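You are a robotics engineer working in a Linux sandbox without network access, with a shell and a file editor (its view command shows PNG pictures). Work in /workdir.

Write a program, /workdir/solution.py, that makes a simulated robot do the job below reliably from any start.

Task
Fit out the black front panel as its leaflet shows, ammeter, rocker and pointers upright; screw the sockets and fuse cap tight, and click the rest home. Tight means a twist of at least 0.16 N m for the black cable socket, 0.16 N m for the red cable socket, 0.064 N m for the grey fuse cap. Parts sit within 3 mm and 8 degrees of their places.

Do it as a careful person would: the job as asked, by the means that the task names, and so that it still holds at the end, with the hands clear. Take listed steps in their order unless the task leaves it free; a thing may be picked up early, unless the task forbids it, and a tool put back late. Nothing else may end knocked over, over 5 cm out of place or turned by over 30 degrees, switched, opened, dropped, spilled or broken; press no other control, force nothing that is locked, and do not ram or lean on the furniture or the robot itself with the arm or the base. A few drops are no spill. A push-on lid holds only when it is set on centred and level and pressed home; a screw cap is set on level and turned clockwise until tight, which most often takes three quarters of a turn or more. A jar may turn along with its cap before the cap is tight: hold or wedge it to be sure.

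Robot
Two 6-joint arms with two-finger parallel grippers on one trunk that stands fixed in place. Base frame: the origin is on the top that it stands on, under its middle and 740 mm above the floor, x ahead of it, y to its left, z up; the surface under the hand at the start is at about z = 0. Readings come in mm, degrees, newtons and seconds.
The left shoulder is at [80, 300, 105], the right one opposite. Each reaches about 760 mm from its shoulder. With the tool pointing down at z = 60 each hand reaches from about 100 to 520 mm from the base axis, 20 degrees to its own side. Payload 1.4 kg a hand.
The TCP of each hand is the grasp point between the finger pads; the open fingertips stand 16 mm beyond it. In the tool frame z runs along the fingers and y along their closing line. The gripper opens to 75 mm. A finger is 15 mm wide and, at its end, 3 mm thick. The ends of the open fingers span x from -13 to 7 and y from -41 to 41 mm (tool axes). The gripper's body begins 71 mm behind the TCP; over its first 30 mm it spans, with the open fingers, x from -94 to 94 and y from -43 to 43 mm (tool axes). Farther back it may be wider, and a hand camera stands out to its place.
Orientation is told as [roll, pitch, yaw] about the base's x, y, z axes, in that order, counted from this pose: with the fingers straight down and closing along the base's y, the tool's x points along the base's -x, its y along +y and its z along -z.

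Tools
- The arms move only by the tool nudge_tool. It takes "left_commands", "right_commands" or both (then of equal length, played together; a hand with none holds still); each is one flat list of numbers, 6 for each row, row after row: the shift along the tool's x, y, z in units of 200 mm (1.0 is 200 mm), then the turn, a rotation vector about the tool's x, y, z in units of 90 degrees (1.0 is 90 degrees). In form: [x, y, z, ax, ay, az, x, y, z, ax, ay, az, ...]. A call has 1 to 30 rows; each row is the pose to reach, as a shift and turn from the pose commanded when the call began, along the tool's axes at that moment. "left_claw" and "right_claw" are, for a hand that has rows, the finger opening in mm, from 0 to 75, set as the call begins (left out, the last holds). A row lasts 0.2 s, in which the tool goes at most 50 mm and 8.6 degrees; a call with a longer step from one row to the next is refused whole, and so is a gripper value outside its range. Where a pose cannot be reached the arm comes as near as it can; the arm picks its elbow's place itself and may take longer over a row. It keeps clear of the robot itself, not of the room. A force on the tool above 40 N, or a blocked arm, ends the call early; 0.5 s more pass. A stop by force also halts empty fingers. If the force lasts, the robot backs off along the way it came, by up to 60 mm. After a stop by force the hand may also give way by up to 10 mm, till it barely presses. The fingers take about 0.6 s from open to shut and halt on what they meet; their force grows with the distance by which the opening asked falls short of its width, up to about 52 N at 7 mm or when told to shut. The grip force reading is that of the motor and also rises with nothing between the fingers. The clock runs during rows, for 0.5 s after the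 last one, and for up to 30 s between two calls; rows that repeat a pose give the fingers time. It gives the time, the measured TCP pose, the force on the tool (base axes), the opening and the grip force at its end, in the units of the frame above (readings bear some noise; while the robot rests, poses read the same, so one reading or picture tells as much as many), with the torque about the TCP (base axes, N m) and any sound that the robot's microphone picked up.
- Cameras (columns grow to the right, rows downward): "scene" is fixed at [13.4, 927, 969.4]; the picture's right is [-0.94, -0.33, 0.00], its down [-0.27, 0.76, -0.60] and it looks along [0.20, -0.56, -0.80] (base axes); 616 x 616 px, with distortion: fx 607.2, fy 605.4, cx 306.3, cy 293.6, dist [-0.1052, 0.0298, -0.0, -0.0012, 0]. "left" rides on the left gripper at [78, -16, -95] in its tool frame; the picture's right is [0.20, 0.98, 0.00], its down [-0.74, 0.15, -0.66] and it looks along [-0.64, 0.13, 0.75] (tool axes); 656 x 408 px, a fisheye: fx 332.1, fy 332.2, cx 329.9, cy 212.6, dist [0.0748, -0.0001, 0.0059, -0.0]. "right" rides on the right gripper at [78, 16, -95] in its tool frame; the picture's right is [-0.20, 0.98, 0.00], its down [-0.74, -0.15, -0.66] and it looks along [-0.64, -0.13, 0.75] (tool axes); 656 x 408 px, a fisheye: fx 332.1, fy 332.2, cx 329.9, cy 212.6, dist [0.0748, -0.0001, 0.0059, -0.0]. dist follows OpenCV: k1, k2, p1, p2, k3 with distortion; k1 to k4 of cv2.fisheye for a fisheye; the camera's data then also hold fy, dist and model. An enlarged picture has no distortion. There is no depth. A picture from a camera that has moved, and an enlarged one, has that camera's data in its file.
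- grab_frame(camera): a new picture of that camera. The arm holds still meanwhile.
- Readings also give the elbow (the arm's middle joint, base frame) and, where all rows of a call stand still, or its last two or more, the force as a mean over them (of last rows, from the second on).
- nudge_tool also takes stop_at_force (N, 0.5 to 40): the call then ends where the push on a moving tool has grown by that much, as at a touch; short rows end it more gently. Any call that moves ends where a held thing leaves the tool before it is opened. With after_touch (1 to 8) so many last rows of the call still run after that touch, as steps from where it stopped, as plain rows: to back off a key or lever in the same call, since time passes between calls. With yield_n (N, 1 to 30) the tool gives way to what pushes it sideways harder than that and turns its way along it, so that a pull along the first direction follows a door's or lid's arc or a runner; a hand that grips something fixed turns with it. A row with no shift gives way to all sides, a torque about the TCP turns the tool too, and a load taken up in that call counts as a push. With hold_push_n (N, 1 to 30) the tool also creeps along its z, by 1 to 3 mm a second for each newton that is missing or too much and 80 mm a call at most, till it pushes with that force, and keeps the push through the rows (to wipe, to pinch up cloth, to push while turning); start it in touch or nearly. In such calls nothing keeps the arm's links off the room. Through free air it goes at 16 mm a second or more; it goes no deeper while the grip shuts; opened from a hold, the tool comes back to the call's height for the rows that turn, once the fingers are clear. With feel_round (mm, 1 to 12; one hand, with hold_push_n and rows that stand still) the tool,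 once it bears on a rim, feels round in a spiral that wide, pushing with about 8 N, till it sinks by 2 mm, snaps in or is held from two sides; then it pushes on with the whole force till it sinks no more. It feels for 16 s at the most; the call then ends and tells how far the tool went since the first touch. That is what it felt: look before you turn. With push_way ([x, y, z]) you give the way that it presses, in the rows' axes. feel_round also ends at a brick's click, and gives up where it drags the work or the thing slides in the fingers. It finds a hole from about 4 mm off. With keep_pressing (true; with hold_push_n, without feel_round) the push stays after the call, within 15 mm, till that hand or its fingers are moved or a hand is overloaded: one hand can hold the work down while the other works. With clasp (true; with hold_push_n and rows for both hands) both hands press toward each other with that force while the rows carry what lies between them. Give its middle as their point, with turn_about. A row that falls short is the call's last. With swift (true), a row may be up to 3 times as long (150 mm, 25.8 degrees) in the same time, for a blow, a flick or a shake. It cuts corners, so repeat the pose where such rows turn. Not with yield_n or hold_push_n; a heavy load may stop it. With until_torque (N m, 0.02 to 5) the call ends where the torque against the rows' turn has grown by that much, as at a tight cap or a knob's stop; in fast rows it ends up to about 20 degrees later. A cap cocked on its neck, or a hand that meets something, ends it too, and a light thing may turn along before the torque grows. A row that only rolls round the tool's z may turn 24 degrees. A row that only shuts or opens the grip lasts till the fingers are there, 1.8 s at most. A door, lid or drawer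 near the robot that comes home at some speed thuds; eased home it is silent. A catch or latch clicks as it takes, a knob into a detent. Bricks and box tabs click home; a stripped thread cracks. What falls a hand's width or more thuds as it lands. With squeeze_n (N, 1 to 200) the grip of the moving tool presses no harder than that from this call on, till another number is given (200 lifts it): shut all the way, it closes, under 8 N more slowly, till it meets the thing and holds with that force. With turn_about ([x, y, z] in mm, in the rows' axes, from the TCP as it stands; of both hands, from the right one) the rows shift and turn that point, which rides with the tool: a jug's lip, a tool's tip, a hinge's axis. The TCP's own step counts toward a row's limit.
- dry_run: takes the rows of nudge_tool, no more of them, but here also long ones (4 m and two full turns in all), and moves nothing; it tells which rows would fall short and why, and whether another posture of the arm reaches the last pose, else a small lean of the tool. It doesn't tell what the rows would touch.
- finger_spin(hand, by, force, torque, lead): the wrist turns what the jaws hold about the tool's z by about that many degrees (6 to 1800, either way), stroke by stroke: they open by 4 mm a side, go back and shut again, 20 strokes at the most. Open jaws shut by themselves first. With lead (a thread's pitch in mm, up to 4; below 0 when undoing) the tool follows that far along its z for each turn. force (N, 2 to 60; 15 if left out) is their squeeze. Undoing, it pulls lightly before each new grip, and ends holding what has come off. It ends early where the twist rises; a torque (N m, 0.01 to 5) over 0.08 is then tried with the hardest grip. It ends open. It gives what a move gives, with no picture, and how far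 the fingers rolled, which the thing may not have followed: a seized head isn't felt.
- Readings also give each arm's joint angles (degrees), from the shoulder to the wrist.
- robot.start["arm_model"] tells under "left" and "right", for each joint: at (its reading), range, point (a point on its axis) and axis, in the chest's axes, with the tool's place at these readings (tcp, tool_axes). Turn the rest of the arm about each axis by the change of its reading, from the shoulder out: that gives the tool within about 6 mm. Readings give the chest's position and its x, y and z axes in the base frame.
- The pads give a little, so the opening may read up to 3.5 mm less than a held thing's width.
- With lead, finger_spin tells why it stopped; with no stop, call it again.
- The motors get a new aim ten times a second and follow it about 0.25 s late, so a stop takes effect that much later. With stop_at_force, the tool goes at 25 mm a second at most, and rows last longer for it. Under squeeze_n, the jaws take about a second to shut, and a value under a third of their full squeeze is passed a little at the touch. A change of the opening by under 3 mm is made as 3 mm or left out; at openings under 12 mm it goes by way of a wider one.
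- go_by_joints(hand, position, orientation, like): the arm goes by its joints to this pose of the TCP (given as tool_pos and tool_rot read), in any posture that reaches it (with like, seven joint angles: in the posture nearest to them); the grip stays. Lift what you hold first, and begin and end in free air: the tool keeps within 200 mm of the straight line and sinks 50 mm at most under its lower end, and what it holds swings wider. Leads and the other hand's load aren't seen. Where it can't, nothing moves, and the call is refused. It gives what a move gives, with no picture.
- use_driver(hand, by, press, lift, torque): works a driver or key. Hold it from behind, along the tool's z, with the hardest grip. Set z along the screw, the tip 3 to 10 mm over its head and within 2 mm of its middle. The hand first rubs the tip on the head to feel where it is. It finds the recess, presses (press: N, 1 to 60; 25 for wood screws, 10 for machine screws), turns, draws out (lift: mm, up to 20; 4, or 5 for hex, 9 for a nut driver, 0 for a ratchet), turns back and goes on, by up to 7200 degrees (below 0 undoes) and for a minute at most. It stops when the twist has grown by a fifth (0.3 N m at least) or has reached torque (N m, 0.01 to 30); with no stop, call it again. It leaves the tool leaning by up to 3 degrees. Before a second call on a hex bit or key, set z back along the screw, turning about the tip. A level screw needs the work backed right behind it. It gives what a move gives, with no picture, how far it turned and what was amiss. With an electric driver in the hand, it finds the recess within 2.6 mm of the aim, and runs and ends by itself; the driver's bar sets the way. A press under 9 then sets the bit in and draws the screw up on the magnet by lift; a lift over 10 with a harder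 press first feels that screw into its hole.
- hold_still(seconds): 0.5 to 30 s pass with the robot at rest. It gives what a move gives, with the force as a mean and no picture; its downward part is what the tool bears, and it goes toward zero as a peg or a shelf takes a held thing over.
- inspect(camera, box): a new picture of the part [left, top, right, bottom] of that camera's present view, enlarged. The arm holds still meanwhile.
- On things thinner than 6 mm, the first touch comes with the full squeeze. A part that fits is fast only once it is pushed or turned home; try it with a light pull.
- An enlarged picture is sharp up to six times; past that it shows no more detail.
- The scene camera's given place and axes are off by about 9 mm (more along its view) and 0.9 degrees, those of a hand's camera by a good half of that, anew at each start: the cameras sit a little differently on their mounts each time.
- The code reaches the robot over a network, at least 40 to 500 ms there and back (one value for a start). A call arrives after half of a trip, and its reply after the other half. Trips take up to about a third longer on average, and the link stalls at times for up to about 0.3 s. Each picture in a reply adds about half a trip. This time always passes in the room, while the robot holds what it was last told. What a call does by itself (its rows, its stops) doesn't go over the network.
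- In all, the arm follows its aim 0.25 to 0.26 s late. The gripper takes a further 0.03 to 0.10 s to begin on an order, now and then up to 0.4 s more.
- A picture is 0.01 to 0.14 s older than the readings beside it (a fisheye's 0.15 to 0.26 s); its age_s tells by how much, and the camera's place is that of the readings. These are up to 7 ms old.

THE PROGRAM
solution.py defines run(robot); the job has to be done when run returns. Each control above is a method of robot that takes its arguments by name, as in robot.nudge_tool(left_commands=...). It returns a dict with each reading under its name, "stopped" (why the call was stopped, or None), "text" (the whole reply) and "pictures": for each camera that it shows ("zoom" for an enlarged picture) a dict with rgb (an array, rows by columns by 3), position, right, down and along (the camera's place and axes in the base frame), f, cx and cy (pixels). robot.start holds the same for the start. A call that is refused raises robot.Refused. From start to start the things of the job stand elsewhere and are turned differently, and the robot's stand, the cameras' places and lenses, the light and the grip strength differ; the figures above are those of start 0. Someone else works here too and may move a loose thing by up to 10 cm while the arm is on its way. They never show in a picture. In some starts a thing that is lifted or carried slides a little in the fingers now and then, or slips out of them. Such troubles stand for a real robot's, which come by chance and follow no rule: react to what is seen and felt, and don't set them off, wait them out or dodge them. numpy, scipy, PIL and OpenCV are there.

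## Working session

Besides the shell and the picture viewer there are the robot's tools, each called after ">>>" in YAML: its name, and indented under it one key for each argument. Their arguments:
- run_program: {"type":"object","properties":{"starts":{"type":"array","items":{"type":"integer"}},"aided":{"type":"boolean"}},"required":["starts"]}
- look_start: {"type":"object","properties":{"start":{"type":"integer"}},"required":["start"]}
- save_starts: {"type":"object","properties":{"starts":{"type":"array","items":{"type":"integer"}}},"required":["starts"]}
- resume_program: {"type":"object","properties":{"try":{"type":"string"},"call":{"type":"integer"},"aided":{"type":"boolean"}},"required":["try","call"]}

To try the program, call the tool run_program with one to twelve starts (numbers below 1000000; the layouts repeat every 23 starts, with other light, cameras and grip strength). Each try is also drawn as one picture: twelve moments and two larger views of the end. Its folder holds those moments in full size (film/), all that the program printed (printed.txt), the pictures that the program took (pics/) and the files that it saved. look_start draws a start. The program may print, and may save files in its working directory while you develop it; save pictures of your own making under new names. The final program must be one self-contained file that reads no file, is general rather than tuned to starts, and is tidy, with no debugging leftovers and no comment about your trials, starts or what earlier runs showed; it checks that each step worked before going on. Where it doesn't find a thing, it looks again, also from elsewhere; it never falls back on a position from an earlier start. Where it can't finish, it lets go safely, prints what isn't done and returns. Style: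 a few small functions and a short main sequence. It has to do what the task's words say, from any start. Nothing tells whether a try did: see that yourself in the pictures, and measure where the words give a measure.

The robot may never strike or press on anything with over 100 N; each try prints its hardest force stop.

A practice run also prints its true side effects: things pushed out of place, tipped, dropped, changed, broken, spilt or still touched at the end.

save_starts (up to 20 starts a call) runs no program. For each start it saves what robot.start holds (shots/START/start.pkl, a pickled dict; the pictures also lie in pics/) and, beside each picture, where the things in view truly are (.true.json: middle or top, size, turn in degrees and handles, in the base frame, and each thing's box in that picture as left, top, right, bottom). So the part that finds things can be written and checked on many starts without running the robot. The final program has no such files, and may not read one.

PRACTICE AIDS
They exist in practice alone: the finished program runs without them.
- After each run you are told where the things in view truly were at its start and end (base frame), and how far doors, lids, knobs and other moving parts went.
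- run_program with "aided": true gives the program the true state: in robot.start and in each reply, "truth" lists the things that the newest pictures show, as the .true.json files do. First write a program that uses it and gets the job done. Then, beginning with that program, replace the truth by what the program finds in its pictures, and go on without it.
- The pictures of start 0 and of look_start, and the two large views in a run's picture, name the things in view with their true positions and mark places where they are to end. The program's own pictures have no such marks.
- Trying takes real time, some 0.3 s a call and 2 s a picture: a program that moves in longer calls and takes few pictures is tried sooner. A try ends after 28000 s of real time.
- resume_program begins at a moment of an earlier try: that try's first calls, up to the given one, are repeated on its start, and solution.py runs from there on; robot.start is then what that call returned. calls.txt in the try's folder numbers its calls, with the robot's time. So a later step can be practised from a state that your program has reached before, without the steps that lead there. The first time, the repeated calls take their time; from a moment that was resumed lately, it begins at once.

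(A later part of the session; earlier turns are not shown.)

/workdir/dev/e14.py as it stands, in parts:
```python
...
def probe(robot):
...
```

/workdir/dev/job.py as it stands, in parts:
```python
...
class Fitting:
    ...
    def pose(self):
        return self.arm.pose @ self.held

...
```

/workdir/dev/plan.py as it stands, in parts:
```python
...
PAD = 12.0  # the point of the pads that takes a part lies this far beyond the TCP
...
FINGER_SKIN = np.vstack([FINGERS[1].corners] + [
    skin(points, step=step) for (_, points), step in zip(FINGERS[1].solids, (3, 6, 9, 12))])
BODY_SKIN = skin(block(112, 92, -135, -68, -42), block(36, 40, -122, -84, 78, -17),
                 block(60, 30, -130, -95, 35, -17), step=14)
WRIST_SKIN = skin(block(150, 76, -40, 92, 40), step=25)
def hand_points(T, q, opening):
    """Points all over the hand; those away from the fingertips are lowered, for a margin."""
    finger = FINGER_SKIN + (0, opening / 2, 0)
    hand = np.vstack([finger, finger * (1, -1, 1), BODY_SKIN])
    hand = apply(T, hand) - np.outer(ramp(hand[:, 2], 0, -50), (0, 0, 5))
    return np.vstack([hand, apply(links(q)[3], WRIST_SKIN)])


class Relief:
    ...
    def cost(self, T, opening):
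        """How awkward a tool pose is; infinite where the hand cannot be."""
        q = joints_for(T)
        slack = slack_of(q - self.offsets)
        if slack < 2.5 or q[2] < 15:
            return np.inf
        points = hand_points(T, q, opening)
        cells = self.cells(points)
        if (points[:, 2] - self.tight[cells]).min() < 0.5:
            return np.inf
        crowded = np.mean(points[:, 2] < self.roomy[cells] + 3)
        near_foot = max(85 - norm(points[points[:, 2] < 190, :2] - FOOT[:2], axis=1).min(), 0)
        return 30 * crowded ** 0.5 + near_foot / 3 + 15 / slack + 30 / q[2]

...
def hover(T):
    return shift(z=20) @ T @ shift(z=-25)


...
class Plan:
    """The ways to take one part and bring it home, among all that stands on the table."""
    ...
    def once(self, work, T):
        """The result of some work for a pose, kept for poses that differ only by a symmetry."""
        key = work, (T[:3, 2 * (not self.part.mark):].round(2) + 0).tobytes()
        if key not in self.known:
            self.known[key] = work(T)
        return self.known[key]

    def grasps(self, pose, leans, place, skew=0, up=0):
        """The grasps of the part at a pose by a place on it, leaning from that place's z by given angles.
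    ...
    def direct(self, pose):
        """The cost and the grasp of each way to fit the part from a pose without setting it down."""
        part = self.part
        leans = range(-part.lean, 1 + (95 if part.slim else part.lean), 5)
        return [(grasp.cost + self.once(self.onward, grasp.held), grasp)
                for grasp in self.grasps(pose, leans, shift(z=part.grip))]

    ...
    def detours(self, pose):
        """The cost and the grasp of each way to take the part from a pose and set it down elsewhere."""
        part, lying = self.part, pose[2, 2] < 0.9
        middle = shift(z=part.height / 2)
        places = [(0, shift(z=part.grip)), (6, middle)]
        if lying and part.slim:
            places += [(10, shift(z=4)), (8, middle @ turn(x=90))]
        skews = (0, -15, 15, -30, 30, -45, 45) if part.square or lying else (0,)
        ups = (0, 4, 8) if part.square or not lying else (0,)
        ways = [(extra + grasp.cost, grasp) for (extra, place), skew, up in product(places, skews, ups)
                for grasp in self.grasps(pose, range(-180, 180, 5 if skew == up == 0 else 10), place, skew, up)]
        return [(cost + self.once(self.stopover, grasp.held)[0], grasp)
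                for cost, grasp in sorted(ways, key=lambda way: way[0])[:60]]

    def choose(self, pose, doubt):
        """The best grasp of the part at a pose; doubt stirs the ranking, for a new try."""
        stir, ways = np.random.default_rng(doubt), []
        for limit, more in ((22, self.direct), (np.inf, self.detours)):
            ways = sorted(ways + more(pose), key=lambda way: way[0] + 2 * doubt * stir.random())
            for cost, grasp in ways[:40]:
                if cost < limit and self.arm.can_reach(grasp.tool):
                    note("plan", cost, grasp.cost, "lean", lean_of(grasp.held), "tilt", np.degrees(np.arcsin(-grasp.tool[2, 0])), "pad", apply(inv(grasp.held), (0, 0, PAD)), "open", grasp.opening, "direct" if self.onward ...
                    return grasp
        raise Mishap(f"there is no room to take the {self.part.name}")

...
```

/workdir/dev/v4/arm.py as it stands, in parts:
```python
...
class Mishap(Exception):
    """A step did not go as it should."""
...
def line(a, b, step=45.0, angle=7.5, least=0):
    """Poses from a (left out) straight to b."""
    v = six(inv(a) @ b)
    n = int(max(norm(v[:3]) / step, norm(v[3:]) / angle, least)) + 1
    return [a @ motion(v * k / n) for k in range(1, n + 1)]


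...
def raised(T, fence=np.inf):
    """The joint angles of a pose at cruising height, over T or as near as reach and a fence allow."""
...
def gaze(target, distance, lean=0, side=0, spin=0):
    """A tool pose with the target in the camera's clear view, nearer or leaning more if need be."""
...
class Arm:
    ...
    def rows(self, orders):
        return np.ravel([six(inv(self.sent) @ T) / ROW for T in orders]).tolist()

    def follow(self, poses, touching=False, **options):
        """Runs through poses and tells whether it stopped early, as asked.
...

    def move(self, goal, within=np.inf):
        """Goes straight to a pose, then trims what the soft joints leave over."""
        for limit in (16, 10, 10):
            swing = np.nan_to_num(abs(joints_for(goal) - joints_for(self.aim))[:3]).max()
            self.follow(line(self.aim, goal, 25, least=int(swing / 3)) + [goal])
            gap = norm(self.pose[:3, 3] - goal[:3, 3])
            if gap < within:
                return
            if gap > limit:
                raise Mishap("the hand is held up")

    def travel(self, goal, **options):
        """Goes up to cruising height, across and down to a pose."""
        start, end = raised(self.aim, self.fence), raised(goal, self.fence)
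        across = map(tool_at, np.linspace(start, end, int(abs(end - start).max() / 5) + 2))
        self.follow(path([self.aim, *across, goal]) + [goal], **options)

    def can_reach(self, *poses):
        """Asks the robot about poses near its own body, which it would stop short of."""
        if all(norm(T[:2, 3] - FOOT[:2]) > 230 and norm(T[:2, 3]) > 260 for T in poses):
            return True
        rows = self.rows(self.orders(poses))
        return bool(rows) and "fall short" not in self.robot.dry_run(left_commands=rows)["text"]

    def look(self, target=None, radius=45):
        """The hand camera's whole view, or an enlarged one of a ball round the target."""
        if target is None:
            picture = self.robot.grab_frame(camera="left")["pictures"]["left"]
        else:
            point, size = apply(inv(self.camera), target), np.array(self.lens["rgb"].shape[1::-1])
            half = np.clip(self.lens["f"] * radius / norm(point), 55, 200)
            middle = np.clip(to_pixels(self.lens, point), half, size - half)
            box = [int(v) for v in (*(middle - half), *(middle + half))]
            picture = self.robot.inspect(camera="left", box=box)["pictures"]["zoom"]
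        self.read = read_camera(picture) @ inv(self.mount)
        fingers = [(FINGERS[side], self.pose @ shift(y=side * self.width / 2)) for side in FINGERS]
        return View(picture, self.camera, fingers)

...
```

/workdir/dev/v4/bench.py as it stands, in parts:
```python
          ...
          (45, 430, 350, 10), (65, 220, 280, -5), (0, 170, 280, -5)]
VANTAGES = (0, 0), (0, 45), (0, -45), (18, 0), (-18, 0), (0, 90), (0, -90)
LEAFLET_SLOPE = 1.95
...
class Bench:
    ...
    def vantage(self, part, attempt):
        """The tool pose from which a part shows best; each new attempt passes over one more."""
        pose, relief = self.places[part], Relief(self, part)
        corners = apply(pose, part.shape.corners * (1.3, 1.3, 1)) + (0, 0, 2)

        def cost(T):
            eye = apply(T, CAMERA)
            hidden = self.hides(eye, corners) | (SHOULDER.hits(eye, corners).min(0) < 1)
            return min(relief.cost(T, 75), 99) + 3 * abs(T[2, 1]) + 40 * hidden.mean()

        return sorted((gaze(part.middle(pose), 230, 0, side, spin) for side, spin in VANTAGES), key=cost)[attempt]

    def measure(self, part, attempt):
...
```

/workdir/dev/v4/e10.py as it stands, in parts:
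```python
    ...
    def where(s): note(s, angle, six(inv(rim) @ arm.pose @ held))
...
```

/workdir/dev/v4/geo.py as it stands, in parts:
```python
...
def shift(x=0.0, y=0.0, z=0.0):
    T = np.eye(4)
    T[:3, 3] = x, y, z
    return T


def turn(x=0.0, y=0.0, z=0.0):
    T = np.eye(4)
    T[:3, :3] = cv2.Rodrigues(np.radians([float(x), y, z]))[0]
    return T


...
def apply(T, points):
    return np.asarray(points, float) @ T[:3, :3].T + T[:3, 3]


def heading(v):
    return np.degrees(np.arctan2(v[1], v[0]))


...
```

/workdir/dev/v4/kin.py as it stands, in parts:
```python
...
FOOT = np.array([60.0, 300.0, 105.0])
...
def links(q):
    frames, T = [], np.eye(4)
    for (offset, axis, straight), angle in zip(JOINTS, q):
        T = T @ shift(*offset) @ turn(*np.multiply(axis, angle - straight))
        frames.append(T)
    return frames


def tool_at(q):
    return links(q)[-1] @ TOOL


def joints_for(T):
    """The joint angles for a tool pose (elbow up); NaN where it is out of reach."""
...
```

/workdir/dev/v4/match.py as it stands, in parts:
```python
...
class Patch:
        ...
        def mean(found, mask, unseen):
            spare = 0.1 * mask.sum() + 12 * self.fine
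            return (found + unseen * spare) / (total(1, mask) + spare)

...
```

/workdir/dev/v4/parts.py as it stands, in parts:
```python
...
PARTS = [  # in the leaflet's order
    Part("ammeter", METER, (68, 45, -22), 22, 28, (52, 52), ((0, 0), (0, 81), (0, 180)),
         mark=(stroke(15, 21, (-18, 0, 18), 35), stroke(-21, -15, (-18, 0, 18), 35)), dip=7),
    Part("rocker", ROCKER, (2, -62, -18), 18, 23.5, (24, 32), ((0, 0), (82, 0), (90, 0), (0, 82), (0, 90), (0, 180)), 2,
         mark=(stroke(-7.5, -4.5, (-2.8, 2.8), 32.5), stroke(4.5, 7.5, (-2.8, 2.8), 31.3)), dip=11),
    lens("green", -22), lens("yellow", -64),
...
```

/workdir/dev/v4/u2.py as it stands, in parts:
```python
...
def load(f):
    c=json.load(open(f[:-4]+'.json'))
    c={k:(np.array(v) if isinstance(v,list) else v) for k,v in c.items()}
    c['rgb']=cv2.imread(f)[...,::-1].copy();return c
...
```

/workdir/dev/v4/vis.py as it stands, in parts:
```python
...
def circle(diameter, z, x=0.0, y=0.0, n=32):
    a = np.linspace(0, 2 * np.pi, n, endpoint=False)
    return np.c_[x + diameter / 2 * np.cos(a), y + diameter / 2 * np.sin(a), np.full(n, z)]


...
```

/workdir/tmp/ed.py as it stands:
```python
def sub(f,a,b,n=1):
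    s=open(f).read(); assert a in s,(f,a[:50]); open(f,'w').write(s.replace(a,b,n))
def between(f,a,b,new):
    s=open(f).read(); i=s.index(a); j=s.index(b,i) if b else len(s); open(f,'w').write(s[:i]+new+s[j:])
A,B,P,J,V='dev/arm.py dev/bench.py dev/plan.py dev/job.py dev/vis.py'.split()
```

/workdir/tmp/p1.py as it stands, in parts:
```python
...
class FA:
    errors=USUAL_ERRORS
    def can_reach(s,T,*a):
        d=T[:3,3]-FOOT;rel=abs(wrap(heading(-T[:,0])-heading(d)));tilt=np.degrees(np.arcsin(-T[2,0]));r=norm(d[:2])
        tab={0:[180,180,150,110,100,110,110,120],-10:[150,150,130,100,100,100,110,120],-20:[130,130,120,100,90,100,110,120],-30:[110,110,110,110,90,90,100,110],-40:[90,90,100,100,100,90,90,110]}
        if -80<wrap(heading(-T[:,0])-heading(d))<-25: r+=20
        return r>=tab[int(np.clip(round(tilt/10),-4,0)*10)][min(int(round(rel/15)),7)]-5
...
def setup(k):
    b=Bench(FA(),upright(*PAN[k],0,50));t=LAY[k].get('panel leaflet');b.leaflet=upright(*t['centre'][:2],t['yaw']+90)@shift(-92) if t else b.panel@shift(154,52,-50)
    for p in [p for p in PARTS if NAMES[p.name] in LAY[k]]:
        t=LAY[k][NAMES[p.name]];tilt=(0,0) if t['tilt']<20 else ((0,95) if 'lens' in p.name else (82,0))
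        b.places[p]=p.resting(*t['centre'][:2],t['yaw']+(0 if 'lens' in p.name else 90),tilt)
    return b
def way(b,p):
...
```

```bash
cd /workdir; cat > tmp/q3.py <<'E'
exec(open('/workdir/dev/u2.py').read())
D=pickle.load(open('/workdir/runs/025_start0/probe.pkl','rb'))
D=[d for d in D if 'every row' in d[3] or ("body" in d[3] and 'another posture' not in d[3])]
ok=np.array(['every row' in d[3] for d in D]);claw=np.array([d[0] for d in D])
Ts=np.array([d[1] for d in D]);Q=np.array([d[2] for d in D])
pad=np.array([apply(T,(0,0,PAD)) for T in Ts]);r=norm(pad[:,:2]-FOOT[:2],axis=1)
low=pad[:,2]<35
for a in range(70,190,10):
    m=low&(r>=a)&(r<a+10);print(a,m.sum(),ok[m].mean().round(2),end=' | ')
print()
m=low&ok&(r<100)
for T,p,rr,c in list(zip(Ts[m],pad[m],r[m],claw[m]))[:40]:
    b=heading(p-FOOT);L=turn(z=-b)@T
    print(c,p.round(),round(rr),round(b),'z',L[:3,2],'x',L[:3,0],round(heading(-L[:,0])))
# local features
Lk=[links(q) for q in Q]
def seg(p,a,b):
    d=b-a;t=np.clip(((p-a)*d).sum(-1)/(d*d).sum(-1),0,1);return norm(p-a-t[...,None]*d,axis=-1)
H=[hand_points(T,q,c) for T,q,c in zip(Ts,Q,claw)]
def best(f):
    o=np.argsort(f);c=np.cumsum(ok[o])+np.cumsum(~ok[o][::-1])[::-1];return f[o][c.argmin()].round(1),c.min()
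for zt in (60,100,130,150,170,190,220):
    f=np.array([seg(h,FOOT*(1,1,0),np.r_[FOOT[:2],zt]).min() for h in H]);print(zt,best(f))
pickle.dump((Ts,Q,ok,claw),open('/workdir/tmp/probe.pkl','wb'))
print(len(ok),(~ok).sum())
E
python3 tmp/q3.py
```

```text
70 199 0.21 | 80 208 0.31 | 90 175 0.45 | 100 219 0.61 | 110 184 0.67 | 120 202 0.82 | 130 191 0.84 | 140 164 0.95 | 150 180 0.92 | 160 158 0.94 | 170 180 0.98 | 180 170 0.99 | 
25 [133. 310.  28.] 73 8 z [-0.6  -0.1  -0.79] x [-0.61  0.69  0.38] -49
25 [133. 345.  16.] 85 32 z [-0.3   0.14 -0.95] x [-0.73 -0.67  0.13] 43
25 [115. 373.  34.] 91 53 z [-0.34  0.05 -0.94] x [-0.36  0.92  0.18] -69
25 [130. 350.  19.] 86 35 z [-0.44  0.02 -0.9 ] x [-0.88 -0.2   0.43] 13
25 [106. 374.  31.] 88 58 z [-0.74 -0.22 -0.63] x [-0.6   0.64  0.48] -47
25 [139. 323.  14.] 82 16 z [-0.21 -0.06 -0.98] x [-0.73 -0.65  0.19] 42
25 [143. 253.  20.] 95 -30 z [-0.57 -0.07 -0.82] x [ 0.45 -0.86 -0.25] 118
25 [152. 295.  31.] 92 -3 z [-0.55  0.2  -0.81] x [-0.83 -0.24  0.5 ] 16
25 [148. 263.   7.] 96 -23 z [-0.69  0.15 -0.71] x [-0.55 -0.74  0.38] 53
25 [121. 335.  34.] 71 30 z [-0.71  0.05 -0.7 ] x [-0.35 -0.89  0.3 ] 68
25 [137. 322.  23.] 80 16 z [-0.73 -0.06 -0.68] x [-0.66 -0.17  0.73] 14
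25 [153. 288.  20.] 94 -7 z [-0.72 -0.16 -0.68] x [-0.18 -0.9   0.4 ] 78
25 [123. 348.   9.] 79 37 z [-0.31  0.25 -0.92] x [0.32 0.94 0.15] -109
25 [122. 360.  10.] 87 44 z [-0.57  0.39 -0.73] x [ 0.62  0.78 -0.07] -128
25 [133. 339.  20.] 82 28 z [-0.42 -0.24 -0.88] x [-0.07  0.97 -0.23] -86
25 [128. 347.  29.] 83 35 z [-0.71  0.29 -0.63] x [-0.15  0.82  0.55] -80
25 [131. 293.   7.] 72 -5 z [-0.4  -0.11 -0.91] x [-0.51 -0.8   0.32] 57
25 [153. 279.  15.] 95 -13 z [-0.76 -0.06 -0.64] x [-0.56 -0.43  0.71] 37
25 [104. 389.  11.] 99 63 z [-0.69  0.03 -0.72] x [-0.47 -0.78  0.42] 59
25 [112. 373.  29.] 90 55 z [-0.7  -0.02 -0.72] x [-0.41  0.83  0.37] -64
25 [145. 269.  21.] 90 -20 z [-0.72 -0.11 -0.69] x [-0.69  0.04  0.72] -4
25 [147. 344.  27.] 98 27 z [-0.3   0.1  -0.95] x [-0.47  0.85  0.24] -61
25 [151. 322.  23.] 94 14 z [-0.37  0.19 -0.91] x [-0.08 -0.98 -0.17] 86
25 [158. 308.   8.] 98 5 z [-0.43  0.38 -0.82] x [-0.06 -0.92 -0.4 ] 87
25 [144. 316.  10.] 85 11 z [-0.63 -0.02 -0.78] x [-0.    1.   -0.02] -90
25 [146. 298.  15.] 86 -1 z [-0.2  -0.01 -0.98] x [-0.74 -0.65  0.16] 41
25 [111. 248.  13.] 73 -46 z [-0.61 -0.09 -0.79] x [-0.2  -0.95  0.26] 78
25 [135. 358.  12.] 95 38 z [-0.61 -0.2  -0.77] x [-0.12  0.98 -0.17] -83
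25 [146. 318.  30.] 88 12 z [-0.53 -0.29 -0.79] x [-0.3  -0.81  0.5 ] 70
25 [129. 362.   9.] 93 42 z [-0.63 -0.26 -0.73] x [-0.38 -0.72  0.58] 62
25 [153. 280.  19.] 95 -12 z [-0.41 -0.14 -0.9 ] x [-0.7   0.68  0.21] -44
25 [137. 350.  23.] 92 33 z [-0.57 -0.16 -0.8 ] x [-0.69 -0.43  0.58] 32
25 [147. 282.  28.] 89 -12 z [-0.07  0.22 -0.97] x [-0.89 -0.46 -0.04] 27
25 [147. 312.  29.] 88 8 z [-0.68  0.21 -0.7 ] x [-0.56 -0.76  0.32] 54
25 [137. 363.   5.] 100 39 z [-0.68 -0.1  -0.73] x [-0.73  0.08  0.68] -6
25 [124. 370.  17.] 95 47 z [-0.06  0.1  -0.99] x [-0.73 -0.68 -0.02] 43
25 [138. 306.  18.] 78 5 z [-0.47  0.35 -0.81] x [-0.42  0.72  0.56] -59
25 [139. 289.  32.] 80 -8 z [-0.69  0.26 -0.68] x [ 0.52  0.82 -0.22] -122
25 [147. 332.  10.] 93 20 z [-0.33 -0.06 -0.94] x [-0.65  0.74  0.18] -49
25 [137. 243.  15.] 96 -36 z [-0.71 -0.11 -0.69] x [ 0.34 -0.92 -0.2 ] 110
60 (np.float64(71.8), np.int64(358))
100 (np.float64(62.7), np.int64(297))
130 (np.float64(61.4), np.int64(301))
150 (np.float64(58.4), np.int64(328))
170 (np.float64(54.9), np.int64(345))
190 (np.float64(54.9), np.int64(365))
220 (np.float64(58.0), np.int64(369))
2933 788
```

```bash
cd /workdir; cat > tmp/q4.py <<'E'
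exec(open('/workdir/dev/u2.py').read())
from scipy.optimize import minimize
Ts,Q,ok,claw=pickle.load(open('/workdir/tmp/probe.pkl','rb'))
L=np.array([links(q) for q in Q])
def seg(p,a,b):
    d=b-a;t=np.clip(((p-a)*d).sum(-1)/(d*d).sum(-1),0,1);return norm(p-a-t[...,None]*d,axis=-1)
def ap(T,p): return T[:,:3,:3]@p+T[:,:3,3]
def model(x,n,soft=2):
    S=x[:4*n].reshape(n,4);b=x[4*n:]
    d=[]
    for s in S:
        p=ap(Ts,s[:3])
        d.append(seg(p,np.r_[60,300,b[0]],np.r_[60,300,b[1]])-s[3]-50)
        d.append(seg(p,ap(L[:,1],np.r_[0,0,b[2]]),ap(L[:,1],np.r_[0,0,264]))-s[3]-b[3])
        d.append(norm(p[:,:2],axis=1)-s[3]-b[4])
    d=np.array(d);return -soft*np.log(np.exp(np.clip(-d/soft,-200,200)).sum(0)),d
rng=np.random.default_rng(0)
for n in (2,3,4):
  best=None
  for t in range(5):
    S=np.array([[80,-16,-95,40],[0,0,-100,50],[0,0,-20,20],[-60,0,-90,30]][:n],float)+rng.normal(size=(n,4))*(8*(t>0))
    x=np.r_[S.ravel(),20,110,0,45,80]
    f=lambda x:np.logaddexp(0,np.where(ok,-1,1)*model(x,n)[0]/3).clip(0,6).mean()
    r=minimize(f,x,method='BFGS',options=dict(maxiter=150,gtol=1e-6))
    if best is None or r.fun<best.fun: best=r
  c,d=model(best.x,n);print(n,round(best.fun,3),((c>0)!=ok).sum(),best.x.round(0),np.bincount(d.argmin(0)[~ok]),'false ok',((c>0)&~ok).sum(),'lost ok at -5',((c<-5)&ok).sum(),flush=True)
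E
time python3 tmp/q4.py
```

```text
2 0.261 327 [  85.  -24. -234.  -11.  -36.   -1. -193.   99.   20.  111.  186.  109.  -39.] [  0 211   0  41 533   3] false ok 196 lost ok at -5 7
3 0.264 337 [ 103.  -27. -242.  -15.  -36.   -1. -197.  112.  -22.    6.  -19.    7.   20.  110.  190.   97.  -57.] [  0 175   0  88 522   3] false ok 201 lost ok at -5 8
4 0.259 319 [  76.  -21. -231.    1.  -36.   -1. -193.  102.  -14.    9.  -15.   20.  -29.   42.  -86.    5.   20.  110.  186.  105.  -41.] [  0 226   0  51 495   4   0   0   0  12] false ok 193 lost ok at -5 7
real	1m49.897s
user	1m50.045s
sys	0m0.024s
```

```bash
cd /workdir; cat > tmp/q5.py <<'E'
exec(open('/workdir/dev/u2.py').read())
Ts,Q,ok,claw=pickle.load(open('/workdir/tmp/probe.pkl','rb'))
pad=np.array([apply(T,(0,0,PAD)) for T in Ts]);r=norm(pad[:,:2]-FOOT[:2],axis=1)
b=np.array([heading(p-FOOT) for p in pad])
yaw=np.array([heading(-(turn(z=-bb)@T)[:,0]) for bb,T in zip(b,Ts)])
out=np.array([np.degrees(np.arcsin((turn(z=-bb)@T)[0,2])) for bb,T in zip(b,Ts)])
im=np.full((900,1400,3),255,np.uint8)
def plot(k,x,y,xr,yr,name,m):
    ox,oy=(k%3)*460,(k//3)*450
    cv2.putText(im,f'{name} {xr} {yr}',(ox+5,oy+15),0,.5,(0,0,0))
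    for a,c,o in zip(x[m],y[m],ok[m]):
        cv2.circle(im,(int(ox+20+420*(a-xr[0])/(xr[1]-xr[0])),int(oy+440-410*(c-yr[0])/(yr[1]-yr[0]))),2,(0,160,0) if o else (0,0,255),-1)
def rr(p): return np.array([norm(apply(T,p)[:2]-FOOT[:2]) for T in Ts])
al=r>0
plot(0,b,r,(-80,80),(70,190),'bearing r',al)
plot(1,yaw,rr((0,0,-80)),(-130,130),(60,260),'yaw r80',al)
plot(2,pad[:,2],rr((0,0,-80)),(0,150),(60,260),'z r80',al)
plot(3,rr((80,-16,-95)),rr((0,0,-80)),(0,260),(60,260),'rcam r80',al)
plot(4,rr((80,-16,-95)),np.array([apply(T,(80,-16,-95))[2] for T in Ts]),(0,260),(40,300),'rcam zcam',al)
plot(5,Q[:,2],Q[:,3],(100,175),(-30,90),'q3 q4',al)
cv2.imwrite('/workdir/tmp/m.png',im)
E
python3 tmp/q5.py
```

```text
(no output)
```

View /workdir/tmp/m.png

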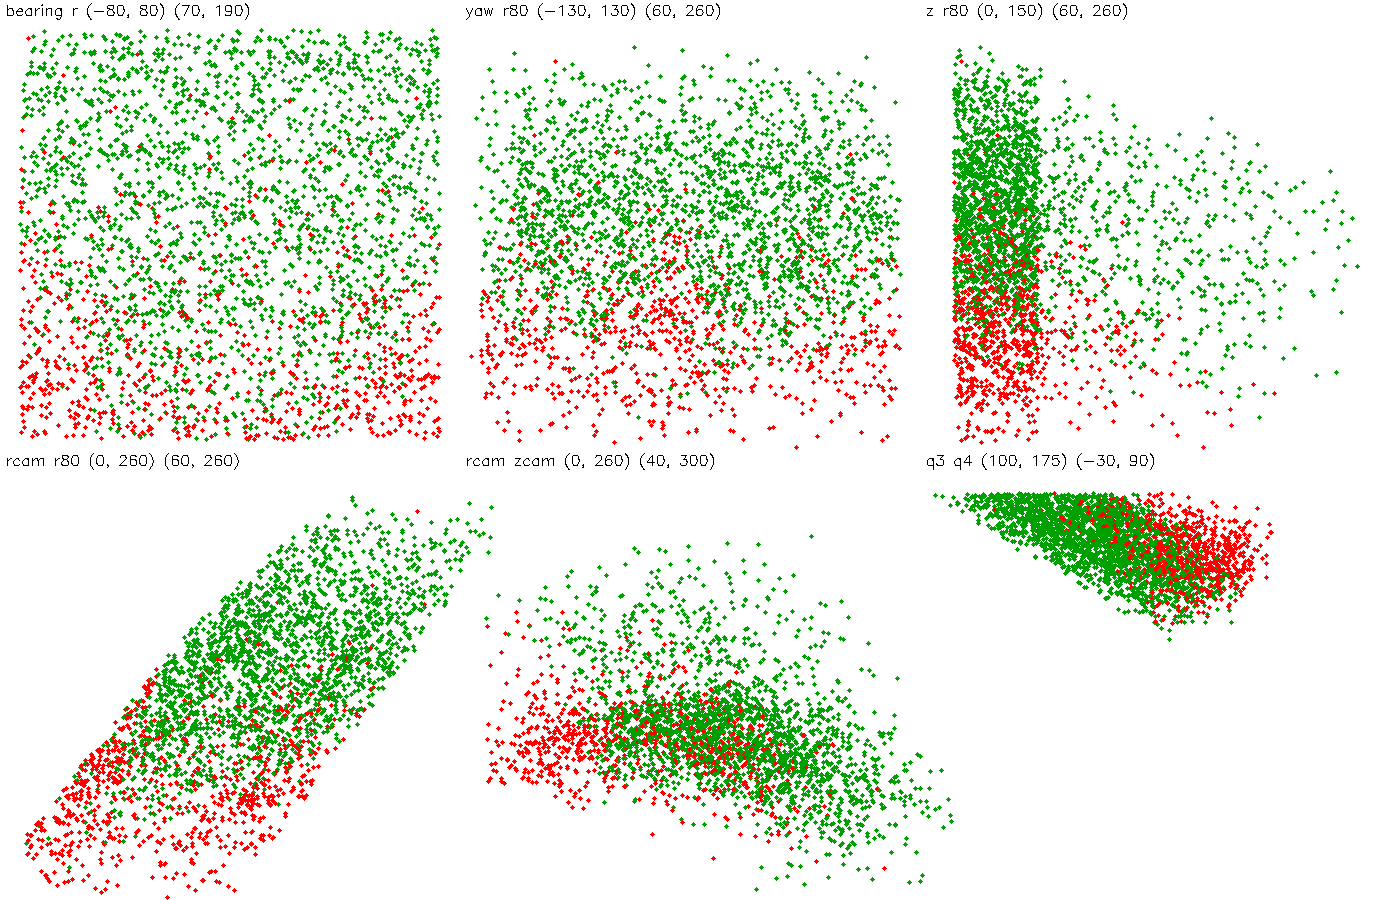

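```bash
cd /workdir; cat > tmp/q6.py <<'E'
exec(open('/workdir/tmp/p1.py').read().split("if __name__")[0])
Ts,Q,ok,claw=pickle.load(open('/workdir/tmp/probe.pkl','rb'))
def seg(p,a,b):
    d=b-a;t=np.clip(((p-a)*d).sum(-1)/(d*d).sum(-1),0,1);return norm(p-a-t[...,None]*d,axis=-1)
def clr(T,c): return seg(hand_points(T,joints_for(T),c),FOOT*(1,1,0),np.r_[FOOT[:2],100]).min()
f=np.array([clr(T,c) for T,c in zip(Ts,claw)])
print([(a,int(((f>=a)&(f<a+5)).sum()),ok[(f>=a)&(f<a+5)].mean().round(2)) for a in range(30,120,5)])
for k,i in ((0,2),(1,2),(2,6),(17,9),(19,4)):
    b=setup(k);p=PARTS[i];pl=Plan(b,p);pose=b.places[p]
    for nm,ways in (('direct',pl.direct(pose)),('detour',pl.detours(pose))):
        ways=sorted(ways,key=lambda w:w[0])
        print(k,p.name,nm,len(ways),[(round(min(c,999)),round(np.degrees(np.arcsin(-g.tool[2,0]))),round(clr(g.tool,g.opening)),round(clr(hover(g.tool),g.opening))) for c,g in ways[:14]])
E
python3 tmp/q6.py | sed 's/np.float64//g'
```

```text
[(30, 43, (0.0)), (35, 66, (0.0)), (40, 54, (0.0)), (45, 67, (0.03)), (50, 110, (0.18)), (55, 107, (0.36)), (60, 119, (0.45)), (65, 154, (0.57)), (70, 121, (0.74)), (75, 145, (0.79)), (80, 126, (0.87)), (85, 130, (0.85)), (90, 133, (0.97)), (95, 134, (0.92)), (100, 112, (0.97)), (105, 140, (0.99)), (110, 110, (1.0)), (115, 122, (0.98))]
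0 green lens direct 0 []
0 green lens detour 53 [(36, -5, 51, 71), (37, -15, 68, 73), (38, 5, 50, 56), (39, -5, 55, 61), (40, -5, 48, 63), (42, -10, 48, 56), (43, -15, 50, 61), (43, -5, 44, 51), (44, -20, 51, 64), (45, 0, 41, 47), (45, -15, 59, 65), (45, -15, 56, 63), (45, -5, 46, 54), (45, 5, 41, 47)]
1 green lens direct 1 [(28, 0, 52, 58)]
1 green lens detour 30 [(35, 5, 50, 56), (35, 0, 52, 58), (36, 10, 50, 55), (36, 10, 50, 60), (37, 15, 50, 55), (38, 15, 50, 62), (39, -5, 60, 67), (40, 15, 54, 61), (41, 5, 54, 60), (42, 5, 49, 55), (43, 15, 54, 62), (43, -5, 66, 77), (43, 5, 51, 59), (45, 15, 51, 59)]
2 fuse direct 126 [(5, -10, 85, 101), (6, -15, 91, 102), (6, -5, 79, 95), (7, -15, 80, 98), (8, 0, 73, 89), (8, -10, 76, 94), (9, -5, 71, 89), (10, 0, 68, 85), (10, 0, 68, 85), (10, -5, 69, 87), (10, -10, 73, 91), (10, 0, 67, 84), (10, -15, 72, 90), (10, 0, 67, 84)]
2 fuse detour 60 [(31, -35, 102, 116), (32, -30, 99, 114), (32, -35, 100, 115), (32, -45, 97, 104), (33, -30, 97, 118), (33, -35, 81, 98), (33, -30, 77, 95), (33, -40, 97, 108), (33, -40, 84, 100), (33, -30, 96, 117), (44, -10, 85, 101), (45, -5, 79, 95), (45, -15, 91, 102), (46, 0, 73, 89)]
17 blue knob direct 81 [(13, 0, 59, 64), (13, 5, 59, 65), (13, 0, 57, 63), (13, 0, 57, 64), (13, 10, 59, 65), (14, 5, 57, 64), (14, -5, 60, 66), (14, 15, 59, 66), (14, -5, 59, 64), (15, -15, 63, 91), (15, 5, 55, 60), (15, -5, 57, 63), (15, 10, 57, 64), (15, 10, 54, 58)]
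17 blue knob detour 60 [(19, -5, 71, 79), (19, -10, 77, 86), (20, 0, 65, 72), (20, 0, 59, 64), (21, -35, 87, 101), (21, -15, 79, 91), (21, -35, 91, 107), (21, 0, 57, 63), (21, -30, 84, 99), (21, 0, 57, 64), (21, -10, 63, 70), (21, -5, 60, 66), (21, 5, 59, 65), (21, -5, 59, 64)]
19 black socket direct 11 [(12, 0, 59, 68), (15, 0, 51, 60), (16, 0, 49, 59), (17, 0, 46, 57), (17, 0, 46, 57), (17, 0, 45, 56), (17, 0, 45, 56), (18, 0, 47, 58), (19, 0, 45, 56), (19, 0, 44, 73), (25, 0, 38, 50)]
19 black socket detour 60 [(20, 0, 59, 68), (20, -5, 66, 74), (21, -15, 66, 74), (21, -20, 69, 75), (21, -10, 68, 77), (22, -10, 61, 71), (22, -5, 56, 66), (22, -15, 72, 79), (22, -25, 69, 76), (23, -20, 73, 81), (23, -25, 73, 82), (23, 0, 51, 60), (24, -25, 64, 72), (24, 0, 49, 59)]
```

```bash
cd /workdir; grep -n "def pinch" -A10 dev/job.py; cat > tmp/q6.py <<'E'
exec(open('/workdir/tmp/p1.py').read().split("if __name__")[0])
def seg(p,a,b):
    d=b-a;t=np.clip(((p-a)*d).sum(-1)/(d*d).sum(-1),0,1);return norm(p-a-t[...,None]*d,axis=-1)
def clr(T,c): return seg(hand_points(T,joints_for(T),c),FOOT*(1,1,0),np.r_[FOOT[:2],100]).min()
for k,i in ((0,2),(1,2)):
    b=setup(k);p=PARTS[i];pl=Plan(b,p);pose=b.places[p]
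    print(k,'axis',pose[:3,2],p.middle(pose))
    middle = shift(z=p.height / 2)
    for nm,place in (('grip',shift(z=p.grip)),('mid',middle),('foot',shift(z=4)),('ends',middle@turn(x=90))):
      for skew in (0,-15,15,-30,30,-45,45):
        G=list(pl.grasps(pose,range(-180,180,5),place,skew))
        G.sort(key=lambda g:-clr(g.tool,g.opening))
        print(nm,skew,len(G),[(round(g.cost),round(np.degrees(np.arcsin(-g.tool[2,0]))),round(clr(g.tool,g.opening)),round(min(999,pl.once(pl.stopover,g.held)[0]))) for g in G[:4]])
E
python3 tmp/q6.py | sed 's/np.float64//g'
```

```text
38:    def pinch(self):
39-        """Shuts the fingers lightly; on a thin thing they often overshoot, and then try anew."""
40-        arm = self.arm
41-        for attempt in range(5):
42-            if attempt:
43-                arm.grip(arm.width + 8)
44-            arm.grip(0, squeeze_n=LOOSE)
45-            if arm.heed(arm.robot.hold_still(seconds=1))["left_grip_force"] < 1.5 * LOOSE:
46-                break
47-
48-    def check(self, swings=(0, -14, 14)):
0 axis [ 0.61  0.79 -0.09] [132.   339.     7.84]
grip 0 0 []
grip -15 0 []
grip 15 5 [(24, -10, 52, 15), (22, -5, 51, 14), (19, 0, 50, 14), (23, 5, 50, 14)]
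grip -30 0 []
grip 30 6 [(23, -20, 68, 15), (22, -15, 68, 15), (23, -10, 61, 15), (25, -5, 55, 14)]
grip -45 0 []
grip 45 5 [(30, -20, 60, 15), (30, -15, 56, 15), (31, -10, 51, 15), (32, -5, 46, 14)]
mid 0 1 [(27, 0, 53, 14)]
mid -15 0 []
mid 15 5 [(28, -15, 52, 15), (21, -10, 50, 15), (20, -5, 48, 14), (19, 0, 48, 14)]
mid -30 0 []
mid 30 5 [(25, -20, 60, 15), (24, -15, 59, 15), (24, -10, 53, 15), (25, -5, 46, 14)]
mid -45 0 []
mid 45 4 [(32, -20, 53, 15), (34, -15, 48, 15), (33, -10, 43, 15), (35, -5, 38, 14)]
foot 0 2 [(24, 0, 52, 14), (26, 5, 44, 14)]
foot -15 0 []
foot 15 5 [(24, -15, 48, 15), (33, 0, 47, 14), (23, -10, 47, 15), (22, -5, 46, 14)]
foot -30 0 []
foot 30 3 [(33, -15, 49, 15), (34, -20, 48, 15), (33, -10, 42, 15)]
foot -45 0 []
foot 45 0 []
ends 0 8 [(26, -25, 54, 14), (23, -20, 51, 14), (21, -15, 50, 14), (21, -10, 48, 14)]
ends -15 13 [(29, -25, 54, 14), (27, -20, 50, 14), (27, -15, 44, 14), (29, 10, 42, 14)]
ends 15 2 [(28, 5, 39, 14), (28, 0, 37, 14)]
ends -30 15 [(36, -20, 49, 14), (33, -15, 46, 14), (36, -25, 44, 14), (32, -10, 44, 14)]
ends 30 0 []
ends -45 18 [(33, -20, 58, 14), (33, -15, 52, 14), (34, -10, 48, 14), (35, -5, 44, 14)]
ends 45 0 []
1 axis [-0.56  0.83 -0.09] [128.   370.     7.84]
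grip 0 6 [(21, 0, 52, 13), (21, 5, 50, 14), (22, 10, 50, 14), (23, 15, 50, 15)]
grip -15 7 [(26, -5, 60, 14), (26, 0, 55, 13), (28, 5, 49, 14), (32, 10, 44, 14)]
grip 15 5 [(27, 5, 54, 14), (28, 15, 54, 15), (27, 20, 54, 15), (26, 15, 54, 15)]
grip -30 6 [(32, -15, 69, 15), (30, -10, 67, 14), (29, -5, 66, 14), (29, 0, 63, 13)]
grip 30 6 [(29, 5, 51, 14), (29, 10, 51, 14), (30, 15, 51, 15), (31, 25, 51, 16)]
grip -45 0 []
grip 45 6 [(39, 25, 42, 16), (39, 10, 41, 14), (37, 5, 41, 14), (37, 15, 40, 15)]
mid 0 0 []
mid -15 0 []
mid 15 0 []
mid -30 0 []
mid 30 8 [(32, 0, 47, 13), (36, 15, 47, 15), (34, 10, 47, 14), (33, 5, 47, 14)]
mid -45 0 []
mid 45 0 []
foot 0 0 []
foot -15 0 []
foot 15 0 []
foot -30 0 []
foot 30 0 []
foot -45 0 []
foot 45 0 []
ends 0 0 []
ends -15 0 []
ends 15 0 []
ends -30 0 []
ends 30 0 []
ends -45 5 [(39, 10, 43, 13), (37, 5, 43, 13), (36, 0, 43, 13), (36, -5, 42, 13)]
ends 45 0 []
```

```bash
cd /workdir; cat > tmp/q7.py <<'E'
exec(open('/workdir/dev/u2.py').read())
D=pickle.load(open('/workdir/runs/025_start0/probe.pkl','rb'))
D=[d for d in D if 'every row' in d[3] or ("body" in d[3] and 'another posture' not in d[3])]
def seg(p,a,b):
    d=b-a;t=np.clip(((p-a)*d).sum(-1)/(d*d).sum(-1),0,1);return norm(p-a-t[...,None]*d,axis=-1)
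def clr(T,c): return seg(hand_points(T,joints_for(T),c),FOOT*(1,1,0),np.r_[FOOT[:2],100]).min()
n=0
for c,T,q,t in D:
    if 'every' in t: continue
    f=clr(T,c)
    if f>78:
        p=apply(T,(0,0,PAD));b=heading(p-FOOT);L=turn(z=-b)@T
        print(c,round(f),p.round(),'b',round(b),'yaw',round(heading(-L[:,0])),'z',L[:3,2],q.round(),re.search('short by ([\d.]+) mm and ([\d.]+)',t).groups(),re.findall(r'\[.*\]',t));n+=1
        if n>32:break
E
python3 tmp/q7.py
```

```text
25 80 [ 95. 381.  50.] b 66 yaw 20 z [-0.71  0.01 -0.7 ] [-69.  18. 124.  83.  92.  12.] ('29.0', '13.0') []
25 133 [ 88. 153.  10.] b -79 yaw 99 z [-0.52  0.3  -0.8 ] [ 83.   9. 126.  79. 106. 114.] ('8.0', '1.0') ['[-13.0, -5.0, -7.0]']
25 95 [ 82. 410.  22.] b 79 yaw 67 z [-0.53 -0.04 -0.85] [-90.   9. 130.  74.  94.  52.] ('45.0', '27.0') []
25 83 [102. 381.  34.] b 63 yaw 18 z [-0.61  0.25 -0.75] [-55.  16. 128.  77.  99.  22.] ('23.0', '9.0') []
25 80 [118. 226.  42.] b -52 yaw -43 z [-0.61  0.18 -0.77] [ 66.  13. 127.  79.  92. -23.] ('4.0', '2.0') []
25 85 [ 80. 204.   6.] b -78 yaw 54 z [-0.75  0.03 -0.66] [ 73.  28. 124.  76.  96.  39.] ('24.0', '6.0') ['[-2.0, 10.0, 11.0]']
25 78 [128. 204.  27.] b -55 yaw -99 z [-0.11 -0.11 -0.99] [ 65. -29. 145.  69.  83. -89.] ('6.0', '5.0') ['[13.0, 7.0, -2.0]']
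25 83 [139. 239.  14.] b -38 yaw -111 z [-0.41  0.19 -0.89] [ 64.  -6. 141.  72.  90. -85.] ('7.0', '7.0') ['[-7.0, 11.0, 7.0]']
25 84 [115. 220.  35.] b -55 yaw -37 z [-0.59  0.11 -0.8 ] [ 66.  13. 128.  77.  90. -22.] ('8.0', '4.0') []
25 96 [ 98. 200.  23.] b -69 yaw -25 z [-0.62  0.13 -0.77] [ 78.  19. 125.  75.  92. -12.] ('29.0', '13.0') []
25 79 [126. 398.  32.] b 56 yaw 99 z [-0.09 -0.02 -1.  ] [-77. -28. 144.  69.  91.  79.] ('4.0', '3.0') ['[-14.0, 6.0, 0.0]']
25 79 [100. 385.  29.] b 65 yaw 45 z [-0.52  0.09 -0.85] [-68.   6. 132.  74.  97.  39.] ('23.0', '12.0') []
25 82 [101. 391.  22.] b 66 yaw -65 z [-0.33 -0.04 -0.94] [-55.  -9. 139.  69.  85. -54.] ('6.0', '1.0') []
25 81 [ 89. 207.  17.] b -73 yaw 111 z [-0.55 -0.07 -0.83] [ 56.  -1. 137.  77.  95.  99.] ('37.0', '8.0') []
25 91 [116. 461.  12.] b 71 yaw 125 z [ 0.13 -0.13 -0.98] [-97. -28. 152.  54.  80. 100.] ('104.0', '71.0') ['[-7.0, -13.0, -2.0]']
25 80 [122. 227.   9.] b -49 yaw -110 z [-0.46  0.17 -0.87] [ 73.  -4. 141.  72.  88. -87.] ('24.0', '20.0') ['[13.0, 25.0, 11.0]']
25 88 [109. 409.  30.] b 66 yaw 78 z [-0.14 -0.37 -0.92] [-101.   -7.  139.   67.   77.   40.] ('11.0', '7.0') ['[-14.0, -3.0, -4.0]']
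25 87 [ 95. 203.  31.] b -70 yaw 102 z [-0.51 -0.   -0.86] [ 57.  -4. 135.  79.  96.  93.] ('29.0', '6.0') []
25 149 [ 95. 139.  21.] b -78 yaw -97 z [-0.47  0.18 -0.87] [ 95.  12. 123.  75.  92. -77.] ('7.0', '5.0') ['[-12.0, 8.0, 4.0]']
25 90 [ 88. 194.  42.] b -75 yaw 70 z [-0.27  0.18 -0.95] [ 72. -15. 136.  75. 101.  69.] ('28.0', '3.0') []
25 87 [ 79. 400.  19.] b 79 yaw 81 z [-0.72  0.05 -0.69] [-87.  18. 127.  81.  99.  74.] ('55.0', '37.0') []
25 83 [110. 173.  10.] b -68 yaw -104 z [-0.01 -0.2  -0.98] [  71.  -31.  150.   62.   78. -101.] ('23.0', '17.0') ['[29.0, 4.0, -6.0]']
25 90 [143. 354. 112.] b 33 yaw -9 z [ 0.13 -0.01 -0.99] [-30. -37. 129.  80.  90.  -6.] ('7.0', '1.0') ['[-14.0, -6.0, -2.0]']
25 106 [ 83. 188.  28.] b -79 yaw -3 z [-0.74  0.11 -0.67] [ 83.  29. 118.  81.  93.   1.] ('52.0', '21.0') ['[-15.0, -1.0, -1.0]']
25 123 [ 85. 164.  16.] b -79 yaw -46 z [-0.64  0.38 -0.67] [ 97.  32. 116.  80.  99. -19.] ('30.0', '15.0') ['[12.0, 17.0, 22.0]']
25 99 [ 92. 188.  52.] b -74 yaw 75 z [-0.4  -0.04 -0.92] [ 60.  -5. 130.  78.  93.  60.] ('21.0', '2.0') []
25 97 [ 81. 194.  29.] b -79 yaw -19 z [-0.69  0.18 -0.7 ] [ 88.  24. 122.  79.  94.  -7.] ('54.0', '24.0') []
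25 80 [ 83. 386.  34.] b 75 yaw 4 z [-0.47  0.35 -0.81] [-59.   8. 132.  75. 102.  18.] ('46.0', '17.0') []
25 84 [ 96. 208.  26.] b -69 yaw -61 z [-0.65  0.1  -0.75] [ 81.  17. 127.  77.  87. -42.] ('35.0', '21.0') []
25 89 [ 84. 199.  11.] b -77 yaw -84 z [-0.61 -0.3  -0.74] [ 73.  10. 131.  79.  75. -99.] ('51.0', '38.0') []
25 84 [ 97. 216.  60.] b -66 yaw 3 z [-0.47  0.   -0.88] [ 66.   0. 129.  79.  90.   2.] ('24.0', '8.0') []
25 96 [ 92. 194.  27.] b -73 yaw 95 z [-0.64  0.06 -0.76] [ 65.   9. 128.  82.  99.  92.] ('29.0', '6.0') []
25 120 [ 88. 159.   5.] b -79 yaw -56 z [-0.44  0.2  -0.87] [ 95.  15. 126.  68.  94. -36.] ('14.0', '7.0') ['[-11.0, 9.0, 3.0]']/workdir/tmp/q7.py:13: SyntaxWarning: invalid escape sequence '\d'
  print(c,round(f),p.round(),'b',round(b),'yaw',round(heading(-L[:,0])),'z',L[:3,2],q.round(),re.search('short by ([\d.]+) mm and ([\d.]+)',t).groups(),re.findall(r'\[.*\]',t));n+=1
```

```bash
cd /workdir; cat > tmp/q8.py <<'E'
exec(open('/workdir/dev/u2.py').read())
from scipy.optimize import minimize
Ts,Q,ok,claw=pickle.load(open('/workdir/tmp/probe.pkl','rb'))
def hp(T,q,c):
    finger = FINGER_SKIN[::4] + (0, c / 2, 0)
    return np.vstack([apply(T,np.vstack([finger, finger * (1, -1, 1), BODY_SKIN[::2]])), apply(links(q)[3], WRIST_SKIN[::3])])
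H=np.float32([hp(T,q,c) for T,q,c in zip(Ts,Q,claw)]);print(H.shape)
R=norm(H[...,:2]-np.float32(FOOT[:2]),axis=2)
keep=np.argsort(np.minimum(R-40,(H[...,0]-97)+np.maximum(H[...,2]-20,0)),1)[:,:120]
def box(lo,hi): return norm(np.maximum(np.maximum(np.float32(lo)-H,H-np.float32(hi)),0),axis=2).min(1)
def cyl(r,z0,z1): return np.hypot(np.maximum(R-r,0),np.maximum(np.maximum(z0-H[...,2],H[...,2]-z1),0)).min(1)
F={'plate':box((23,198,0),(97,402,20)),'beam':box((23,-100,0),(60,198,20))}
for z0,z1 in ((0,60),(60,100),(100,140),(140,180)): F[f'c{z0}']=cyl(0,z0,z1)
th={k:0. for k in F}
for it in range(4):
    for k,f in F.items():
        rest=np.all([F[j]>=th[j] for j in F if j!=k],0)
        cand=np.arange(0,120,1.);e=[((rest&(f>=t))!=ok).sum() for t in cand];th[k]=cand[np.argmin(e)]
    pred=np.all([F[j]>=th[j] for j in F],0);print(th,(pred!=ok).sum(),(pred&~ok).sum())
m=np.min([F[j]-th[j] for j in F if th[j]>0],0)
print([(a,int(((m>=a)&(m<a+4)).sum()),ok[(m>=a)&(m<a+4)].mean().round(2)) for a in range(-20,32,4)])
E
time python3 tmp/q8.py | sed 's/np.float64//g'
```

```text
(2933, 775, 3)
{'plate': (13.0), 'beam': (1.0), 'c0': (72.0), 'c60': (65.0), 'c100': (44.0), 'c140': (19.0)} 285 65
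{'plate': (9.0), 'beam': (0.0), 'c0': (0.0), 'c60': (63.0), 'c100': (47.0), 'c140': (19.0)} 231 114
{'plate': (9.0), 'beam': (0.0), 'c0': (0.0), 'c60': (63.0), 'c100': (47.0), 'c140': (19.0)} 231 114
{'plate': (9.0), 'beam': (0.0), 'c0': (0.0), 'c60': (63.0), 'c100': (47.0), 'c140': (19.0)} 231 114
[(-20, 48, (0.02)), (-16, 55, (0.04)), (-12, 176, (0.18)), (-8, 117, (0.33)), (-4, 113, (0.39)), (0, 115, (0.64)), (4, 139, (0.77)), (8, 130, (0.86)), (12, 128, (0.92)), (16, 125, (0.97)), (20, 123, (0.95)), (24, 111, (0.99)), (28, 112, (1.0))]
real	0m1.166s
user	0m1.269s
sys	0m0.104s
```

```bash
cd /workdir; cat > tmp/e.py <<'E'
exec(open('/workdir/tmp/ed.py').read())
between(A,'    def move(self','    def travel(','''    def move(self, goal, within=np.inf):
        """Goes straight to a pose, then trims what the soft joints leave over."""
        lag = np.eye(4)
        for limit in (16, 10, 5):
            swing = np.nan_to_num(abs(joints_for(goal) - joints_for(self.aim))[:3]).max()
            self.follow(line(self.aim, goal, 25, least=int(swing / 3)) + [goal])
            gap, lag = norm(self.pose[:3, 3] - goal[:3, 3]), inv(self.pose) @ goal @ lag
            if gap < within:
                return
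            if gap > limit:
                self.sent = self.read @ lag
                raise Mishap("the hand is held up")

''')
between(A,'    def can_reach(','    def look(','''    def can_reach(self, *poses):
        """Asks the robot about a way down through poses near its own body, where it would stop short."""
        if all(norm(T[:2, 3] - FOOT[:2]) > 230 and norm(T[:2, 3]) > 260 for T in poses):
            return True
        orders = self.orders([tool_at(raised(poses[0], self.fence)), *poses])
        text = self.robot.dry_run(left_commands=self.rows(orders))["text"]
        return len(orders) > len(poses) and not re.search("row [2-9]", text)

''')
sub(P,'''        near_foot = max(85 - norm(points[points[:, 2] < 190, :2] - FOOT[:2], axis=1).min(), 0)
        return 30 * crowded ** 0.5 + near_foot / 3 + 15 / slack + 30 / q[2]''','''        foot = norm(points - FOOT * (1, 1, 0) - np.outer(np.minimum(points[:, 2], 100), (0, 0, 1)), axis=1).min()
        return 30 * crowded ** 0.5 + max(85 - foot, 0) ** 2 / 40 + 15 / slack + 30 / q[2] if foot > 45 else np.inf''')
sub(P,'''            for cost, grasp in ways[:40]:
                if cost < limit and self.arm.can_reach(grasp.tool):''','''            for cost, grasp in ways:
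                if cost < limit and self.arm.can_reach(hover(grasp.tool), grasp.tool):''')
sub(P,"key=lambda way: way[0])[:60]]","key=lambda way: way[0])[:100]]")
sub(B,'''        return sorted((gaze(part.middle(pose), 230, 0, side, spin) for side, spin in VANTAGES), key=cost)[attempt]
''','''        poses = sorted((gaze(part.middle(pose), 230, *stance) for stance in VANTAGES), key=cost)
        return next(filter(self.arm.can_reach, poses[attempt:] + poses[:attempt]), poses[0])
''')
sub(B,'VANTAGES = (0, 0), (0, 45), (0, -45), (18, 0), (-18, 0), (0, 90), (0, -90)','''VANTAGES = [(0, 0, 0), (0, 0, 45), (0, 0, -45), (0, 18, 0), (0, -18, 0), (0, 0, 90), (0, 0, -90),
            (-15, 0, 0), (-15, 0, 60), (-15, 0, -60)]''')
sub(B,'3 * abs(T[2, 1])','8 * (1 + T[2, 2]) + abs(T[2, 1])')
E
python3 tmp/e.py; sed -i 's/def can_reach(s,T,\*a):/def can_reach(s,T,*a):\n        return True/' tmp/p1.py; time python3 tmp/p1.py 0 1 2 17 19 & python3 tmp/p1.py 6 7 12 18; wait; grep -h "dry_run" runs/023*/log.txt | grep "row 2" | head -3
```

```text
6 6 amm:0(3) roc:27(6)>-43>-0(2) gre:-10(6)F yel:-10(6)F bla:0(2) red:0(2) fus:0(3) fus:0(7) red:-10(6) blu:0(3)
0 8 amm:10(4) roc:0(2) gre:-15(23)F yel:0(3)F bla:25(6)>25>0(2) red:0(2) fus:0(2) fus:0(2) red:0(3) blu:5(3)
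7 5 amm:10(4) roc:22(19)>-48>0(2) gre:-10(13)F yel:-25(10)F bla:0(2) red:0(2) fus:0(2) fus:0(5) red:0(3) blu:0(2)
1 10 amm:0(3)>0>0(2) roc:42(8)>-33>0(2) gre:0(38)F yel:-10(6)F bla:0(2) fus:0(2) fus:0(3) red:0(3) blu:0(2)
12 10 amm:15(5) roc:47(9)>-33>0(2) gre:-10(7)>-10>-10(6)F yel:-10(7)F bla:0(2) red:0(3) fus:10(5) fus:0(3) red:0(3) blu:0(2)
18 13 amm:0(3) roc:47(9)>-33>0(2) gre:0(3)>0>-10(6)F yel:10(8)>10>-10(6)F bla:0(2) red:0(2) fus:-5(7) fus:0(2) red:0(3) blu:0(3)
2 17 amm:20(6) roc:-22(5)>48>0(2) gre:-5(19)F yel:-0(16)>0>-10(6)F bla:0(3) red:0(3) fus:-10(4) fus:0(2) red:0(3) blu:0(2)
17 12 amm:-5(5) roc:0(3) gre:20(9)>20>-10(6)F yel:0(2)>0>-10(6)F bla:0(2) red:0(2) fus:0(2) fus:0(3) red:0(3) blu:-15(17)
19 14 amm:10(4) roc:-22(5)>48>0(2) gre:0(3)>0>-10(6)F yel:15(8)>15>-10(6)F bla:0(19) red:0(2) fus:0(3) fus:0(2) red:0(3) blu:0(3)
real	1m2.267s
user	1m0.363s
sys	0m1.493s
```

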